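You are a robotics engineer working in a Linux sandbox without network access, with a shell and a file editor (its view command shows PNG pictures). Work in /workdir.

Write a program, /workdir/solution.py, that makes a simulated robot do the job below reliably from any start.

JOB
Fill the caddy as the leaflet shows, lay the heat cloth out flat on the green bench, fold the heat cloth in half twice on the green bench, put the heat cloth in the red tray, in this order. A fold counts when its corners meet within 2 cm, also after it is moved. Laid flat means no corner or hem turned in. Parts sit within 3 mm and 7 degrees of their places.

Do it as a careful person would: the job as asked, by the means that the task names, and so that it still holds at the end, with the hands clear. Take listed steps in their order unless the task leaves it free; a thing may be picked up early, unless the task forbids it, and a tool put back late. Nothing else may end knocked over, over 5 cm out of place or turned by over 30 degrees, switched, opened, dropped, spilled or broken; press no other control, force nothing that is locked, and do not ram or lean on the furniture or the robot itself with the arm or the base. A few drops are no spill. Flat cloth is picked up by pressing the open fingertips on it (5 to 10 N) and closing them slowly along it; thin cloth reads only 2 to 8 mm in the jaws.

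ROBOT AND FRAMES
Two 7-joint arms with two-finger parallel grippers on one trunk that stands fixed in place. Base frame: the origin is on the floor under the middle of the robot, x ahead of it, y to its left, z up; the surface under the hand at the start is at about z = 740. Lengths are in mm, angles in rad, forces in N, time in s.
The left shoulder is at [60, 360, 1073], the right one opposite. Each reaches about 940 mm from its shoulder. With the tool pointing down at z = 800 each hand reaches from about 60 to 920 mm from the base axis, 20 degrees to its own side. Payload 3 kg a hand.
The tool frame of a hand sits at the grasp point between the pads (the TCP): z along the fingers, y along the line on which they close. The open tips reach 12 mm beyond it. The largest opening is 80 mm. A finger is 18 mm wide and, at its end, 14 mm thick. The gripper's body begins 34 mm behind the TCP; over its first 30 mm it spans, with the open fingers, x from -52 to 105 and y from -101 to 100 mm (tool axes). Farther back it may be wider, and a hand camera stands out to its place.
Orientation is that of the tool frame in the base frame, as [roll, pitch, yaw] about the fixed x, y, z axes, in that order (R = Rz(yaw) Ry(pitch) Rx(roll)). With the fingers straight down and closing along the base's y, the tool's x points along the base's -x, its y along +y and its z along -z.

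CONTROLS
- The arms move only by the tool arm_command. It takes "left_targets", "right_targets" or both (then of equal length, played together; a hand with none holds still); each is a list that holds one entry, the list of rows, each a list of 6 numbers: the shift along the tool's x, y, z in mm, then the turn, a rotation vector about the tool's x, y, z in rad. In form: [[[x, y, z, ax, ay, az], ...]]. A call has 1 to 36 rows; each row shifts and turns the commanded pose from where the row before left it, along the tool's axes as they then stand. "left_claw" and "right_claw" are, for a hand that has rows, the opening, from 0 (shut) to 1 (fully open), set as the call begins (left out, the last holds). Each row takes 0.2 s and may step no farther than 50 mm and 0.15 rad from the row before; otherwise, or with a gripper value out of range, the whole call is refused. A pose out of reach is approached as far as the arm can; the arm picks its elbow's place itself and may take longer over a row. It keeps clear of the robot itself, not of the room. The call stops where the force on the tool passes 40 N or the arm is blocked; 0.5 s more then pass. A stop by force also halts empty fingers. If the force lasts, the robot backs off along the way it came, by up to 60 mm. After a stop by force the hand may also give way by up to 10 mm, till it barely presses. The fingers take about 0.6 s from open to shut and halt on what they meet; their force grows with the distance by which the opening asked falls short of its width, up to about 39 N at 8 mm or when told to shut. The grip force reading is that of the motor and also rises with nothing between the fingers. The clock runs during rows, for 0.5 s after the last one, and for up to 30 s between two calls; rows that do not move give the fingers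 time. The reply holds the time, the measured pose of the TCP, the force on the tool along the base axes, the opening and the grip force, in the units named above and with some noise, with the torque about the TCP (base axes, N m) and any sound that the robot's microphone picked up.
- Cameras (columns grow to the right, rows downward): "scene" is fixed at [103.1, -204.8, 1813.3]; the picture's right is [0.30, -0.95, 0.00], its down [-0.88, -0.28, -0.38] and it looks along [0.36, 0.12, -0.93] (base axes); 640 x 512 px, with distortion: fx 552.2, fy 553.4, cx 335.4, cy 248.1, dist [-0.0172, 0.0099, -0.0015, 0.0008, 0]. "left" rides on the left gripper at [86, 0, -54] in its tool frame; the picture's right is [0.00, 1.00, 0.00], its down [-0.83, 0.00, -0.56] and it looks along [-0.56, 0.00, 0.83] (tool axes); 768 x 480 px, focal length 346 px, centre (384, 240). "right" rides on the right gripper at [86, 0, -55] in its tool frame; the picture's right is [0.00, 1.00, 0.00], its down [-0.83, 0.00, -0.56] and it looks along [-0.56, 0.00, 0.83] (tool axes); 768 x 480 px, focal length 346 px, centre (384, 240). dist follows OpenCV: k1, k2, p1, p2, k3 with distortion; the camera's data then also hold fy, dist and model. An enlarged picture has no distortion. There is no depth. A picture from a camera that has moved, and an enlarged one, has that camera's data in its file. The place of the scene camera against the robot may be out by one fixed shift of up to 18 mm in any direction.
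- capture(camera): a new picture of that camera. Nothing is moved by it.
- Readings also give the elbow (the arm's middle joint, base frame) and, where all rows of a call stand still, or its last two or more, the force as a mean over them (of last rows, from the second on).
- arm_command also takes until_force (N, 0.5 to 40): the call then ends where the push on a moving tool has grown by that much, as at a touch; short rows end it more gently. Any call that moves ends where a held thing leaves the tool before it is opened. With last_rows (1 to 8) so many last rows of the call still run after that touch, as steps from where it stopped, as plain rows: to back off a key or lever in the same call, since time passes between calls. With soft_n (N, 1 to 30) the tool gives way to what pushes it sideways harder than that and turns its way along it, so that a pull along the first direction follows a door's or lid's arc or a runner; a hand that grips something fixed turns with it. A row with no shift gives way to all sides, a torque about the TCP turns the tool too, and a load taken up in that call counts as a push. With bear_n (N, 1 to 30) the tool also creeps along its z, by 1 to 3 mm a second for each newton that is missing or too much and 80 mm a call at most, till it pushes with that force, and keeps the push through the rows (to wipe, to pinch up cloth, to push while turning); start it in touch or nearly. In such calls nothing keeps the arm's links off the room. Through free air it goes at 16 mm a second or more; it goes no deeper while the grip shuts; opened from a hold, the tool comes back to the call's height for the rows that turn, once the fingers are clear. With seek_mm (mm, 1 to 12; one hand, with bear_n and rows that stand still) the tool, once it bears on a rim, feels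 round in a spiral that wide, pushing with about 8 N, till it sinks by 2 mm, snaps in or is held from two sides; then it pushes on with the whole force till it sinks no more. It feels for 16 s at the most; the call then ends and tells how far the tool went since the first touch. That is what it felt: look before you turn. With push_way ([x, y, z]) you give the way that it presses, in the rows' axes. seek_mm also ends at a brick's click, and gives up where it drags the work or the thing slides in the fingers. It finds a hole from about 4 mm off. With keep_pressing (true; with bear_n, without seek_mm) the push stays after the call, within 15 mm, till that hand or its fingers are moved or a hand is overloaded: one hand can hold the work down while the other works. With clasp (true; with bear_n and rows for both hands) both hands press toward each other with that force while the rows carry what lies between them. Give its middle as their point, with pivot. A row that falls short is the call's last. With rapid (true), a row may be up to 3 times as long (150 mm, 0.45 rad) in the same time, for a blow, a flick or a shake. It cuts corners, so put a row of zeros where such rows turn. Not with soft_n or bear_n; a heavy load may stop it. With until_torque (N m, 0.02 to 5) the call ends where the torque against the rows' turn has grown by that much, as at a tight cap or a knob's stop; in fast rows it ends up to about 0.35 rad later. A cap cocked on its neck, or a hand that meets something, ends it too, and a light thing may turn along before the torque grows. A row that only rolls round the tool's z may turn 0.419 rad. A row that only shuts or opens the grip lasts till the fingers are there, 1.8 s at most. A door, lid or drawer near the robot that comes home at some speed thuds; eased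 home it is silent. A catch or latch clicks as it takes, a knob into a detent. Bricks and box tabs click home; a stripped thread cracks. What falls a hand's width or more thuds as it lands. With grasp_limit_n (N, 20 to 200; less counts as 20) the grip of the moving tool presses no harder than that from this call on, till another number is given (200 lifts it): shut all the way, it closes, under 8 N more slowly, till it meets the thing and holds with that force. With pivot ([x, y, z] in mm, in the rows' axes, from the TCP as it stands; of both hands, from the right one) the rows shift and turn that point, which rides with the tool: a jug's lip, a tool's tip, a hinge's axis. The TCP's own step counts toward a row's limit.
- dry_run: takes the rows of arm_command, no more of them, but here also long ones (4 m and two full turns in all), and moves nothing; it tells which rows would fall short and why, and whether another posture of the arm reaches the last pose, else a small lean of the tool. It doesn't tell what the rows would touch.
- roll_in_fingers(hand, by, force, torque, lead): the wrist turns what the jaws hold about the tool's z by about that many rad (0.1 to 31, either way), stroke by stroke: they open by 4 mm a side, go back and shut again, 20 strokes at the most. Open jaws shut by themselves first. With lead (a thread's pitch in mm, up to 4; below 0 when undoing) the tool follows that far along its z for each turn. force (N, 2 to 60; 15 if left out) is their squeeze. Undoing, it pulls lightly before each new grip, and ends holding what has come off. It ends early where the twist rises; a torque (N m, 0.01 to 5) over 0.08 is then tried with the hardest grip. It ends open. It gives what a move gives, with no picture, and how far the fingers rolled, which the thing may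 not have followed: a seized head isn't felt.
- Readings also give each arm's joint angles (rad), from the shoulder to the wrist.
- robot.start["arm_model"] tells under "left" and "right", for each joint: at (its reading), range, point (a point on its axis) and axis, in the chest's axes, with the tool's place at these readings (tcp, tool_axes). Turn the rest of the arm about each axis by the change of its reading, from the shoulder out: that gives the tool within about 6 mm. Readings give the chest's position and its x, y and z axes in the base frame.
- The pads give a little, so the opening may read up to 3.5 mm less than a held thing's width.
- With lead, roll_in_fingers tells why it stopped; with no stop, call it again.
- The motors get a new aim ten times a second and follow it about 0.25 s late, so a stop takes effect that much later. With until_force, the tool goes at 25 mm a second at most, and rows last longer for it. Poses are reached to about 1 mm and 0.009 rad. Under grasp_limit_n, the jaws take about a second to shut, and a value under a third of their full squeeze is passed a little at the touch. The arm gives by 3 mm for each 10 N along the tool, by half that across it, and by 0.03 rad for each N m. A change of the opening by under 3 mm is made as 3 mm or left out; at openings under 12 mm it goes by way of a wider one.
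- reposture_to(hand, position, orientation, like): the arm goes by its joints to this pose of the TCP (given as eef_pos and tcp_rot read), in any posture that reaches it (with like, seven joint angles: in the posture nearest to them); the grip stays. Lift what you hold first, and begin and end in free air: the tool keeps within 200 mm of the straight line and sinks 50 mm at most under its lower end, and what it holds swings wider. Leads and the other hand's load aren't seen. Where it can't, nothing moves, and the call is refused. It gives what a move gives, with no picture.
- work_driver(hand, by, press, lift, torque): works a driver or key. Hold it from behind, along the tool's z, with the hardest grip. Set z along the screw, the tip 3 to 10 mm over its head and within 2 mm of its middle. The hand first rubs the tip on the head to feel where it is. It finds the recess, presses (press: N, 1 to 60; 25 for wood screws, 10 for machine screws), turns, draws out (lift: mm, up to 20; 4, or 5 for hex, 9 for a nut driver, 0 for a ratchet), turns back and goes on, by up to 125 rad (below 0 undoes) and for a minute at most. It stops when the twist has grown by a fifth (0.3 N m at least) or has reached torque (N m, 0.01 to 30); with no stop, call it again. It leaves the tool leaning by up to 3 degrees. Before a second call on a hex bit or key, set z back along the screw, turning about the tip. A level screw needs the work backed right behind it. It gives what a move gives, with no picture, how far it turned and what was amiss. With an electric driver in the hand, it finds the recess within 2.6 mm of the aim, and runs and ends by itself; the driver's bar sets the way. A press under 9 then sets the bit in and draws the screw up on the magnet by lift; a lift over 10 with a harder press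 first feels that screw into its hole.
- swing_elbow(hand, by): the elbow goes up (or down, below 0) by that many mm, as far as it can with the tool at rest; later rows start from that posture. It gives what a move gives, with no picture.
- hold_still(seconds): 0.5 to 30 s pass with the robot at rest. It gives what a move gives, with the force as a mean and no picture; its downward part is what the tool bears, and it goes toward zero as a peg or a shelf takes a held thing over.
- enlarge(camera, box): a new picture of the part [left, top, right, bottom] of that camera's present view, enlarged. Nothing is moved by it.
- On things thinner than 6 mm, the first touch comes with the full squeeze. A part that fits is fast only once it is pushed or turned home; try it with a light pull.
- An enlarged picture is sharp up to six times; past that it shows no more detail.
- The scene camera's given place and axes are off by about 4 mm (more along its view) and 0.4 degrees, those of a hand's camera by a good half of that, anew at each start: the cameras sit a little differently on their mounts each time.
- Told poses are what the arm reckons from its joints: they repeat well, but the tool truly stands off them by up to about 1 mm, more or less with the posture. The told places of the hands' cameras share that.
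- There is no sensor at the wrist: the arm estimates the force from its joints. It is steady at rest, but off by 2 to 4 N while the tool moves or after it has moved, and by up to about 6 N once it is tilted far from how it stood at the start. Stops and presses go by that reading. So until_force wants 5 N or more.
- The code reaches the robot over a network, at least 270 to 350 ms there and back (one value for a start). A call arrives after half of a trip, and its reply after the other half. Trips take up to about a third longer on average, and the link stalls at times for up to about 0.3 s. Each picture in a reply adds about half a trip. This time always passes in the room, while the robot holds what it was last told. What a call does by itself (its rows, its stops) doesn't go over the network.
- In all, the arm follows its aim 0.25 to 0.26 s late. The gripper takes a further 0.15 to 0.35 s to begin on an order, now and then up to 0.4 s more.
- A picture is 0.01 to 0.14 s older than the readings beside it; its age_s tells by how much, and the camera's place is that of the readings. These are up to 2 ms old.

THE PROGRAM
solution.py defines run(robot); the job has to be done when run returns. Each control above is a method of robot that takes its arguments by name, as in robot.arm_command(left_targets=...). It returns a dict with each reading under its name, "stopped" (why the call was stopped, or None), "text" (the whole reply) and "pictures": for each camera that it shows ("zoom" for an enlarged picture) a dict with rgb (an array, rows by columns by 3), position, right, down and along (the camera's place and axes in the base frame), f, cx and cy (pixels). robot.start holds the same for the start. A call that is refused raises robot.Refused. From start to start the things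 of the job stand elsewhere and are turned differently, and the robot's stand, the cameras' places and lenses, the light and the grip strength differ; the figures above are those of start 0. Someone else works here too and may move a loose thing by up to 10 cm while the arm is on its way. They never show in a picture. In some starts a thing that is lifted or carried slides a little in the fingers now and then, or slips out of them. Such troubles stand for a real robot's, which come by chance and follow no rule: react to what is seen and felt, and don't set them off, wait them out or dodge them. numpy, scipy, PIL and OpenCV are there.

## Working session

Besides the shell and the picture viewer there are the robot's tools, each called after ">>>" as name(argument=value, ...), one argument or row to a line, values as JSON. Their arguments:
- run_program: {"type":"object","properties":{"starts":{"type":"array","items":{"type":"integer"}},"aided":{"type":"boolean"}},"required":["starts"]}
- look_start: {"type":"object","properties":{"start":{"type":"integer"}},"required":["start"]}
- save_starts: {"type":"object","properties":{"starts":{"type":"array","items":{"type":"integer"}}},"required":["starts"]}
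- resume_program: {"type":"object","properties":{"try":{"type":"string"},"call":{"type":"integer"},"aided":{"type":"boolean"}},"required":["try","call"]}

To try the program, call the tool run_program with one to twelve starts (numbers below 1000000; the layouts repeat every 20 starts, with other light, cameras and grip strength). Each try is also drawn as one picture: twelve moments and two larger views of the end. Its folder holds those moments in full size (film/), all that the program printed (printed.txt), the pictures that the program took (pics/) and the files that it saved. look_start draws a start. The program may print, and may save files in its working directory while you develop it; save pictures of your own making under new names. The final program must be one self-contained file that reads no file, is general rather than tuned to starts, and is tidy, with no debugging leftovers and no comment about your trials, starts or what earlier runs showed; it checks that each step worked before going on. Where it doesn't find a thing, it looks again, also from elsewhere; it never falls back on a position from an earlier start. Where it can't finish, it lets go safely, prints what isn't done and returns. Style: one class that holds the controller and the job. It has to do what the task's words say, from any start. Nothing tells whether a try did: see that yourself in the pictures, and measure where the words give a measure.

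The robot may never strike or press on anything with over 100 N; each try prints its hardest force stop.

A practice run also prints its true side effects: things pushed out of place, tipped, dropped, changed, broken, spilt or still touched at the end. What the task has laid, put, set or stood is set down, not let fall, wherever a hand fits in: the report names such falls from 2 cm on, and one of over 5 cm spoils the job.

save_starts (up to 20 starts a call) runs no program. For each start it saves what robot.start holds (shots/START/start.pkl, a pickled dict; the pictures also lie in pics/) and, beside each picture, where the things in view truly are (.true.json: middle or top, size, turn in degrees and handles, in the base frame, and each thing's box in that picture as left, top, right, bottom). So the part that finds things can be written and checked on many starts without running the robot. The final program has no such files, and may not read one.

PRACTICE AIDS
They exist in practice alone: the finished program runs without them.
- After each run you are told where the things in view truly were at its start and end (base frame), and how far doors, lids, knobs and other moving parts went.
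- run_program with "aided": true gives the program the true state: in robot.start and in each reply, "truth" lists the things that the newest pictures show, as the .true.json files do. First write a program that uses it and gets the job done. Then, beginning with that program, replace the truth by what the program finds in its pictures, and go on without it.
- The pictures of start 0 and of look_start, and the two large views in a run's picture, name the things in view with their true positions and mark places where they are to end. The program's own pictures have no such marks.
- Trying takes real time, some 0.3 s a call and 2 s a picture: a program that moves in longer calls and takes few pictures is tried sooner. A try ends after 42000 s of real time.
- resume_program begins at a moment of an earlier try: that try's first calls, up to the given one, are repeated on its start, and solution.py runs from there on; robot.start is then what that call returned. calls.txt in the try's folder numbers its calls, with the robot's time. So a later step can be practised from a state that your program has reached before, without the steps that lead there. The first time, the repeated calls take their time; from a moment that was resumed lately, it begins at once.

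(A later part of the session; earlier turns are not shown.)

```bash
cd /workdir && ls && wc -l src/*.py src/final/*
```

```text
__pycache__
bak
build.sh
data
dev
pics
runs
shots
solution.py
src
start0
v
   502 src/10_vision.py
   164 src/20_hand.py
   216 src/30_cloth_vision.py
   361 src/35_cloth_plans.py
   180 src/40_control.py
   308 src/50_caddy.py
   280 src/60_cloth.py
   197 src/70_fold.py
    19 src/final/run.py
  2227 total
```

```bash
cd /workdir && cat src/40_control.py
```

```text
class Unfinished(Exception):
    """A step of the job could not be done."""


class Job:
    """The controller of both arms, and the job that it does with them."""

    def __init__(self, robot):
        self.robot = robot
        self.readings = robot.hold_still(seconds=0.5)
        self.cameras = {hand: self.camera_on(hand) for hand in SHOULDERS}
        self.parking = {'left': tool_pose((400, 330), 1080, -40), 'right': tool_pose((400, -350), 1080, 20)}
        self.bench = self.leaflet = self.tray = self.tray_home = self.caddy = self.covered = self.square = None
        self.held = None   # the part that was last taken
        self.loose = []    # parts that stand on the bench
        self.seated = []   # parts that stand in the caddy
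        self.failures = []  # poses of parts, and of the tool, at which a part could not be taken
        self.avoided = []  # places at which a pinch caught no cloth, or did no good

    # ------------------------------------------------------------ moving

    def pose(self, hand):
        """The tool's pose, with its yaw counted on through the turns that the wrist has made."""
        turn = Rotation.from_euler('xyz', self.readings[hand + '_tcp_rot']) * DOWN.inv()
        pose = np.r_[self.readings[hand + '_eef_pos'], turn.as_euler('ZYX', degrees=True)]
        twist = np.degrees(self.readings[hand + '_joint angles'][6]) * (1 if hand == 'left' else -1)
        rough = bearing(wrist_offset(hand, pose)) + twist
        pose[3] = rough + wrap(pose[3] - rough)
        return pose

    def poses(self):
        return {hand: self.pose(hand) for hand in SHOULDERS}

    def width(self, hand):
        return self.readings[hand + '_gripper_width']

    def force(self, hand):
        return np.array(self.readings[hand + '_wrist_force'])

    def steps(self, paths, step):
        """The hands' common way through their paths, as poses by row and hand. All end together."""
        ways = [np.vstack([self.pose(hand), path]) for hand, path in paths.items()]
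        corners = np.stack([np.pad(way, ((max(map(len, ways)) - len(way), 0), (0, 0)), 'edge') for way in ways], 1)
        poses = [corners[0]]
        for start, end in zip(corners, corners[1:]):
            turn = (orientation(start).inv() * orientation(start + (end - start) / 100)).magnitude() * 100
            count = max(norm(end[:, :3] - start[:, :3]).max() / step, turn.max() / 0.14, 0.5)
            poses.extend(np.linspace(start, end, int(np.ceil(count)) + 1)[1:])
        return np.array(poses)

    def move(self, paths, step=48.0, opening=None, rest=0, **options):
        """Lead each hand through its pose or list of poses. False if stopped or left short."""
        poses = self.steps(paths, step)
        poses = np.concatenate([poses] + [poses[-1:]] * rest)
        for first in range(0, len(poses) - 1, 36):
            command = dict(options)
            for index, hand in enumerate(paths):
                command[hand + '_targets'] = [rows_between(poses[first:first + 37, index])]
                if opening is not None:
                    command[hand + '_claw'] = (opening[hand] if isinstance(opening, dict) else opening) / 80
            self.readings = self.robot.arm_command(**command)
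            goals = poses[first:first + 37][-1]
            missed = max(norm(self.pose(hand)[:3] - goal[:3]) for hand, goal in zip(paths, goals))
            if self.readings['stopped'] or missed > 12:
                return False
        return True

    def grip(self, hands, opening, rows=1, **options):
        """Set the opening of hands that stand still, or with None keep it."""
        for hand in hands:
            options[hand + '_targets'] = [[[0.0] * 6] * rows]
            if opening is not None:
                options[hand + '_claw'] = opening / 80
        self.readings = self.robot.arm_command(**options)

    def can_follow(self, paths):
        """Whether the arms can go along these paths from where they are."""
        poses = self.steps(paths, 48.0)
        poses = poses[np.unique(np.linspace(0, len(poses) - 1, 37).astype(int))]
        rows = {hand + '_targets': [rows_between(poses[:, index])] for index, hand in enumerate(paths)}
        try:
            return 'every row is in reach' in self.robot.dry_run(**rows)['text']
        except self.robot.Refused:
            return False

    def way(self, hand, start, goal, height):
        """Poses that lead up to a height at least, across within reach, and down to a goal."""
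        def slow_climb(pose, top):  # among the things on the bench the rows are short
            return [raised(pose, level) for level in np.arange(pose[2] + 22, min(top - 10, 930), 22)]

        ends = raised([start, goal], 0)
        ends[:, 2] = np.maximum([start[2], goal[2]], height)
        count = 2 + int(max(norm(ends[1, :3] - ends[0, :3]) / 44, np.abs(ends[1, 3:] - ends[0, 3:]).sum() / 7.8))
        level = within_reach(hand, np.linspace(*ends, count))
        if self.leaflet is not None and height < LEAFLET_TOP + 40:
            if clearance(level, 60, leaflet_points(self.leaflet)).min() < 15:
                return self.way(hand, start, goal, height + 30)
        return np.vstack(slow_climb(start, ends[0, 2]) + [level] + slow_climb(goal, ends[1, 2])[::-1] + [goal])

    def travel(self, hand, goal, height, opening=None):
        """Go to a pose over the top of things, and come to rest there."""
        return self.move({hand: self.way(hand, self.pose(hand), goal, height)}, opening=opening, rest=1)

    def reach(self, hand, goal, height, opening=None):
        """Travel with an empty hand. Where the arm jams, give it its usual posture, then the other arm too."""
        for jammed in ([], [hand], [OTHER[hand], hand]):
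            for arm in jammed:
                self.reset_posture(arm)
            if self.travel(hand, goal, height, opening):
                return
        raise Unfinished(f'the {hand} hand cannot get to {np.round(goal[:3])}')

    def reset_posture(self, hand):
        self.move({hand: within_reach(hand, raised([self.pose(hand)], max(self.pose(hand)[2], 1090)))})
        home = tool_pose(SHOULDERS[hand] + (400, 0, 0), 1120)
        with suppress(self.robot.Refused):
            self.readings = self.robot.reposture_to(
                hand=hand, position=home[:3].tolist(), orientation=orientation(home).as_euler('xyz').tolist(),
                like=[0.1, 0.0, 0.1, 2.2, 0.0, 1.0, 0.2])

    # ------------------------------------------------------------ looking

    def tool(self, hand):
        return self.pose(hand)[:3], orientation(self.pose(hand))

    def camera_on(self, hand):
        """How a hand's camera sits on its tool."""
        view = make_view(self.robot.capture(camera=hand)['pictures'][hand], self.tool(hand), self.width(hand))
        tcp, turn = self.tool(hand)
        return Record(offset=turn.inv().apply(view.position - tcp), axes=turn.inv().as_matrix() @ view.axes,
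                      focal=view.focal, centre=view.centre, size=np.array(view.rgb.shape[1::-1]),
                      error=np.zeros(6), cast=None)

    def look(self, hand, target=None, half=0.0):
        """A view of a hand's camera: all of it, or enlarged to a half width around a target."""
        camera, (tcp, turn) = self.cameras[hand], self.tool(hand)
        if target is None:
            picture = self.robot.capture(camera=hand)['pictures'][hand]
        else:
            local = (turn.inv().apply(target - tcp) - camera.offset) @ camera.axes
            size = np.minimum(camera.size * half * camera.focal / local[2] / camera.size[1], camera.size / 2)
            middle = np.clip(camera.centre + camera.focal * local[:2] / local[2], size, camera.size - size)
            frame = np.r_[middle - size, middle + size].round().astype(int).tolist()
            picture = self.robot.enlarge(camera=hand, box=frame)['pictures']['zoom']
        view = make_view(picture, (tcp, turn), self.width(hand))
        view.cast = camera.cast
        mount(view, camera.error)
        return view

    def look_from(self, place, height, pitch=34.0, yaw=0.0, target=None, half=0.0, hand='left'):
        """A view with a hand's camera at a place; a pitch of 34 makes it look straight down."""
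        self.park(OTHER[hand])
        pose = pose_with(self.cameras[hand].offset, at(place, height), tool_pose(place, 0, yaw, pitch))
        self.reach(hand, within_reach(hand, pose[None])[0], min(pose[2], 1060), opening=80)
        return self.look(hand, target, half)

    def park(self, hand):
        """Take a hand out of the way; first straight away from the other one, if that is near."""
        pose, away = self.pose(hand), self.pose(hand)[:3] - self.pose(OTHER[hand])[:3]
        if norm(pose[:3] - self.parking[hand][:3]) > 20:
            if norm(away) < 230:
                aside = pose + np.r_[unit(away[:2]) * 100, 0, 0.4 * (OUTWARD[hand] - pose[3]), 0, 0]
                self.travel(hand, raised(aside, max(pose[2], 930)), 930)
            self.reach(hand, self.parking[hand], 1000, opening=80)
            if self.readings[hand + '_elbow'][2] < 1320:
                self.note('swing', hand, self.readings[hand + '_elbow'])
                with suppress(self.robot.Refused):
                    self.readings = self.robot.swing_elbow(hand=hand, by=1400 - self.readings[hand + '_elbow'][2])
                self.note('swung', self.readings[hand + '_elbow'])

    def things(self, but=None):
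        """Points on each thing that rises high above the bench."""
        return ([caddy_points(self.caddy), leaflet_points(self.leaflet)]
                + [part_points(part.name, part.pose) for part in self.loose if part is not but]
                + [part_points(part.name, self.hole_pose(part.hole), HOLE_FLOOR) for part in self.seated])

    def obstacles(self, but=None):
        return np.vstack(self.things(but) + [tray_points(self.tray)])
```

```bash
cd /workdir && cat src/50_caddy.py
```

```text
    # ------------------------------------------------------------ filling the caddy

    def survey(self, shift=0.0):
        """Views of the whole work area, with the bench, the leaflet, the tray and the caddy found in them."""
        views = [self.look_from((x - shift / 2, y + shift), 1230, pitch) for x, y, pitch in (
            (450, -20, 34), (450, 250, 34), (450, 520, 34), (570, 540, 15), (570, 300, 15), (570, 60, 15))]
        self.cameras['left'].cast = colour_cast(views)
        for view in views:
            view.cast = self.cameras['left'].cast
        self.bench = find_bench(views)
        self.leaflet = find_leaflet(views, self.bench)
        self.tray = find_tray(views, self.bench)
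        self.parking['right'][1] = max(self.tray[1] - 60, -480)
        self.caddy, _ = find_caddy(views, self.bench, (220, -250), (900, 720))
        cells = grid((200, -300), (900, 700), 10).reshape(-1, 2)
        self.covered = cells[blend(views, 'bench', at(cells, BENCH))[0] < 0.3]
        return views

    def calibrate_camera(self):
        """Use the caddy as a target, to learn how the left camera truly sits on its mount."""
        views = []
        for yaw, side, height in ((0, -90, 1040), (0, 50, 930), (-90, 0, 930), (-180, 0, 930)):
            self.reach('left', tool_pose(placed((-25, side), (*self.caddy[:2], yaw)), height, yaw), 930, opening=80)
            views.append(self.look('left', at(self.caddy, CADDY_TOP), 90))
        fit = calibrate(views, self.caddy)
        if fit is None:
            return None
        self.cameras['left'].error, self.caddy = fit
        return dot_colours(views, self.caddy)

    def room_at(self, cells):
        """How far places are from the caddy, the leaflet and the tray."""
        return np.min([gap(box(self.caddy, np.negative(CADDY_HALF), CADDY_HALF), cells),
                       gap(box(self.leaflet, (0, -210), (193, 210)), cells),
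                       gap(box(self.tray, (-115, -115), (115, 115)), cells)], 0)

    def find_loose(self, views, names):
        """Find the named parts where they stand on the bench."""
        cells = grid((200, -400), (900, 720), 2.5).reshape(-1, 2)
        cells = cells[(gap(self.bench, cells) < 0) & (self.room_at(cells) > 8)]
        for view in views:
            mount(view, self.cameras['left'].error)
        self.loose = [Record(name=name, pose=pose, sure=score > 0.5 and not self.failed_at(pose))
                      for name in dict.fromkeys(names)
                      for pose, score in find_parts(views, name, cells, names.count(name)) if score > 0.28]

    def failed_at(self, pose):
        """Whether a close look or a grip has already failed at about this place or tool pose."""
        return any(len(other) == len(pose) and norm((other - pose)[[0, 1, *range(3, len(pose))]]) < 30 for other in self.failures)

    def hole_pose(self, hole):
        return np.append(placed(hole, self.caddy), self.caddy[2])

    def fill_caddy(self):
        """Tubes by the dots at their holes, then the candles, the block and the glue."""
        for shift in (0, 50, -50):
            views = self.survey(shift)
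            colours = self.calibrate_camera()
            if colours:
                break
        else:
            raise Unfinished('the caddy was not found')
        places = dict(zip(colours, TUBE_HOLES))
        waiting = [Record(name=name, hole=hole, step=step, failures=0) for name, hole, step in zip(
            TUBE_COLOURS + ('candle', 'candle', 'block', 'glue'),
            [places[colour] for colour in TUBE_COLOURS] + CANDLE_HOLES + [BLOCK_HOLE, GLUE_HOLE],
            (1, 1, 1, 1, 2, 2, 3, 4))]
        self.find_loose(views, [slot.name for slot in waiting])
        while waiting:
            slot = min(waiting, key=lambda slot: (slot.step, slot.failures // 3))
            if self.seat_part(slot):
                waiting.remove(slot)
                self.seated.append(slot)
                waiting = waiting or self.empty_slots()
                if len(self.loose) >= len(waiting):
                    continue
            slot.failures += 1
            if slot.failures > 8:
                raise Unfinished(f'the {slot.name} part could not be put in the caddy')
            views = self.survey(40 * (slot.failures % 3 - 1))
            self.find_loose(views, [slot.name for slot in waiting])
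            if slot in waiting and not any(part.sure for part in self.loose if part.name == slot.name):
                self.right_part(views, slot.name)

    def empty_slots(self):
        """Look down on the caddy, and give back the slots in which no part shows."""
        self.loose, empty = [], self.seated
        for shift in ((0, 0), (-50, 40), (-50, -40)):
            views = [self.look_from(self.caddy[:2] + shift, 1200, target=at(self.caddy, CADDY_TOP + 50), half=110)]
            empty = [slot for slot in empty if top_shows(views, slot.name, self.hole_pose(slot.hole), HOLE_FLOOR) < 0.3]
            if not empty:
                break
        self.seated = [slot for slot in self.seated if slot not in empty]
        return empty

    def seat_part(self, slot):
        """Take a part to its hole, by way of a free spot on the bench if one grip will not do."""
        parts = [part for part in self.loose if part.name == slot.name]
        if not parts:
            return False
        part = max(parts, key=lambda part: (
            part.sure, clearance(tool_pose(part.pose, 810), 30, self.obstacles(part))[0]))
        plan = self.plan_transfer(part, self.hole_pose(slot.hole), HOLE_FLOOR)
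        if plan is None and self.move_aside(part):
            plan = self.plan_transfer(part, self.hole_pose(slot.hole), HOLE_FLOOR)
        if not (plan and self.pick_part(part, plan)):
            return False
        if self.insert_part(part, plan, slot.hole):
            return True
        if self.holds(part):
            self.set_down(part, plan.place[4])
        return False

    def free_spot(self):
        """A pose on the bench, in easy reach and clear of everything, turned as the caddy is."""
        cells = grid((250, -200), (750, 700), 20).reshape(-1, 2)
        cells = cells[np.abs(norm(cells - SHOULDERS['left'][:2]) - 480) < 100]
        room = np.minimum(KDTree(np.vstack([self.obstacles()[:, :2], self.covered])).query(cells)[0],
                          -gap(self.bench, cells))
        return np.append(cells[(np.minimum(room, 140) - 0.05 * norm(cells - self.caddy[:2])).argmax()], self.caddy[2])

    def plan_transfer(self, part, goal, floor):
        """The best way to take a part to a goal that the arm can follow, or None."""
        for plan in plan_transfers(part.name, part.pose, goal, floor, self.obstacles(part)):
            path = np.vstack([self.way('left', self.pose('left'), plan.pick, 930),
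                              self.way('left', plan.pick, plan.place, plan.carry)])
            if self.can_follow({'left': path}):
                return plan
        return None

    def move_aside(self, part):
        """Stand a part on a free spot."""
        plan = self.plan_transfer(part, self.free_spot(), BENCH)
        return bool(plan) and self.pick_part(part, plan) and self.set_down(part, plan.place[4])

    def pick_part(self, part, plan):
        """Look closely at a standing part and grip it."""
        kind = PARTS[part.name]
        above = raised(plan.pick, max(895, BENCH + kind.height + 65))
        for stand in (above, within_reach('left', above[None] + (0, 0, 30, np.sign(-40 - above[3]) * 50, 0, 0))[0]):
            self.reach('left', stand, 930, 2 * kind.radius + 14)
            pose, sure = fit_part(self.look('left', at(part.pose, BENCH + kind.height / 2), 70), part.name, part.pose)
            self.note('fit', part.name, pose, sure)
            if sure > 0.52:
                yaw = plan.pick[3] + (wrap(pose[2] - plan.pick[3], 90) if kind.square else 0)
                grip = tool_pose(pose[:2] + heading(yaw) * plan.shift, plan.pick[2], yaw, plan.pick[4])
                return self.move({'left': raised(grip, above[2] - 10)}) and self.take(part, grip, at(pose, BENCH))
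        self.failures.append(part.pose)
        return False

    def take(self, part, grip, foot):
        """Come down on a part and grip it. Notes where its foot then is in the tool's frame."""
        opening = self.width('left')
        if not self.move({'left': grip}, step=22, rest=1):
            return False
        self.grip(['left'], 0)
        if not self.holds(part):
            self.grip(['left'], opening)
            return False
        tcp, turn = self.tool('left')
        part.foot = turn.inv().apply(foot - tcp) * (1, 0, 1)
        self.held, self.loose = part, [other for other in self.loose if other is not part]
        return True

    def holds(self, part):
        return abs(self.width('left') - 2 * PARTS[part.name].radius + 1) < 3

    def foot(self, part):
        """Where the foot of the held part is."""
        tcp, turn = self.tool('left')
        return tcp + turn.apply(part.foot)

    def carry(self, part, place, height, pose):
        """Bring the held part over a place. False if it is no longer in the fingers."""
        goal = pose_with(part.foot, at(place, height), pose)
        self.travel('left', goal, goal[2] - height + CARRY)
        return self.holds(part)

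    def lower(self, part, place, height, pose):
        """Lower the foot of the held part toward a place and height, till it touches."""
        self.move({'left': pose_with(part.foot, at(place, height), pose)}, step=5, until_force=6)
        self.note('depth', self.foot(part)[2], self.force('left'), self.width('left'))

    def let_go(self):
        self.grip(['left'], self.width('left') + 5)
        self.move({'left': raised(self.pose('left'), 930)}, step=22)

    def set_down(self, part, pitch, upright=True):
        """Put the held part on a free spot of the bench, with the hand at a pitch."""
        spot, now = self.free_spot(), self.pose('left')
        height = pose_with(part.foot, at(spot, BENCH), tool_pose(spot, 0, 0, pitch))[2]
        poses, room, cost = grip_options(part.name, spot, height, pitch, 0, 40, self.obstacles())
        cost = cost - np.minimum(room, 30) + 0.05 * np.abs(poses[:, 3] - bearing(spot[:2] - SHOULDERS['left'][:2]) + 75)
        poses = poses[np.argsort(cost)[:np.sum(room > 8)]][::1 if PARTS[part.name].square else 4]
        pose = next((pose for pose in poses if self.can_follow({'left': self.way('left', now, pose, height - BENCH + CARRY)})), now)
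        upright = upright and abs(pose[4] - pitch) < 5
        if not self.carry(part, spot, BENCH + 30, pose):
            return False
        self.lower(part, spot, BENCH - 10, pose)
        part.pose, part.sure = np.append(self.foot(part)[:2], spot[2]), True
        self.let_go()
        if upright:
            self.loose.append(part)
        return True

    def right_part(self, views, name):
        """Look for a part that lies on the bench, and stand it up."""
        doubtful = [part for part in self.loose if part.name == name]
        self.loose = [part for part in self.loose if part.name != name]
        cells = grid((200, -250), (900, 720), 3)
        allowed = (gap(self.bench, cells) < 10) & (self.room_at(cells) > 3) & ~heap(views, cells)
        for part in self.loose:
            allowed &= (norm(cells - part.pose[:2]) > 25) | (not part.sure)
        for _ in range(3):
            part = Record(name=name, pose=find_lying(views, name, cells, allowed)[0])
            allowed &= norm(cells - part.pose[:2]) > 45
            for _ in range(3):
                part.pose = self.inspect_lying(name, part.pose)
                if part.pose is None:
                    break
                if self.handle_lying(part):
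                    return
        self.loose += doubtful

    def inspect_lying(self, name, rough):
        """The pose of a lying part from close above, or None if it is not there."""
        yaw = bearing(rough[:2] - SHOULDERS['left'][:2])
        try:
            view = self.look_from(rough, 1100, yaw=yaw, target=at(rough, BENCH), half=110)
        except Unfinished:
            return None
        cells = grid(rough[:2] - 100, rough[:2] + 100, 1.5)
        pose, score = find_lying([view], name, cells, (self.room_at(cells) > 3) & ~heap([view], cells))
        self.note('lying', name, pose, score)
        return top_forward(view, name, pose) if score > 0.45 else None

    def handle_lying(self, part):
        """Stand a lying part up (then True), or else make room around it."""
        for plan in plan_rightings(part.name, part.pose, self.obstacles()):
            if not self.failed_at(plan.pick) and self.can_follow({'left': self.way('left', self.pose('left'), plan.pick, 960)}):
                self.note('righting', plan)
                if (self.travel('left', raised(plan.pick, 900), 960, 2 * PARTS[part.name].radius + 16)
                        and self.take(part, plan.pick, plan.foot)):
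                    return self.set_down(part, plan.pitch, plan.upright) and plan.upright
                self.failures.append(plan.pick)
                self.reset_posture('left')
                return False
        near = [other for other in self.loose if norm(other.pose[:2] - part.pose[:2]) < 150]
        if near:
            self.move_aside(min(near, key=lambda other: norm(other.pose[:2] - part.pose[:2])))
        return False

    def refit_caddy(self, part):
        """Measure the caddy again, with a part in the hand. False if it was not where it had been."""
        def view_of(half):
            view = self.look('left', at(self.caddy, CADDY_TOP), half)
            hide(view, self.foot(part) + list(product((-17, 17), (-17, 17), (-15, PARTS[part.name].height))))
            return view

        view = view_of(100)
        for slot in self.seated:
            hide(view, part_points(slot.name, self.hole_pose(slot.hole), HOLE_FLOOR))
        pose, share = fit_outline([view], caddy_outline, self.caddy, (6, 4, 2, 1.2), True)
        self.note('caddy', pose - self.caddy, share)
        if share > 0.55:
            self.caddy = pose
            return True
        self.move({'left': within_reach('left', raised([self.pose('left')], 1120))}, rest=1)
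        self.caddy, _ = find_caddy([view_of(500)], self.bench, self.caddy[:2] - 240, self.caddy[:2] + 240)
        return False

    def insert_part(self, part, plan, hole):
        """Carry the held part over its hole, aim, and lower it till it stands in it."""
        planned = self.caddy[2]
        for _ in range(3):
            back = heading(plan.place[3]) * min(plan.place[4], 0) * 4  # keeps the caddy in view
            if not self.carry(part, self.hole_pose(hole)[:2] + back, CARRY, plan.place):
                return False
            if self.refit_caddy(part):
                break
        else:
            return False
        pose = plan.place + (0, 0, 0, wrap(self.caddy[2] - planned), 0, 0)
        place = self.hole_pose(hole)
        if not (self.move({'left': [pose_with(part.foot, at(place, height), pose)
                                    for height in (CARRY, CADDY_TOP + 30)]}, step=22)
                and self.move({'left': pose_with(part.foot, at(place, CADDY_TOP + 18), pose)}, step=6, rest=1)):
            return False
        for seek in (3, 6, 0):
            self.lower(part, place, HOLE_FLOOR + (plan.drop or -5), pose)
            held = self.holds(part)
            if not held or self.foot(part)[2] < CADDY_TOP - 6:
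                self.let_go()
                return held or self.is_seated(part.name, hole)
            if seek:
                down = orientation(pose).inv().apply(-UP).tolist()
                self.grip(['left'], 0, rows=3, bear_n=8, seek_mm=seek, push_way=down)
                place = self.foot(part)
        return False

    def is_seated(self, name, hole):
        """Whether the hand's camera, from where it is, shows the part standing on the hole's floor."""
        pose = self.hole_pose(hole)
        view = self.look('left', at(pose, HOLE_FLOOR + PARTS[name].height / 2), 80)
        fit, sure = fit_part(view, name, pose, HOLE_FLOOR)
        self.note('seated', name, fit - pose, sure)
        return sure > 0.45 and norm(fit[:2] - pose[:2]) < 3
```

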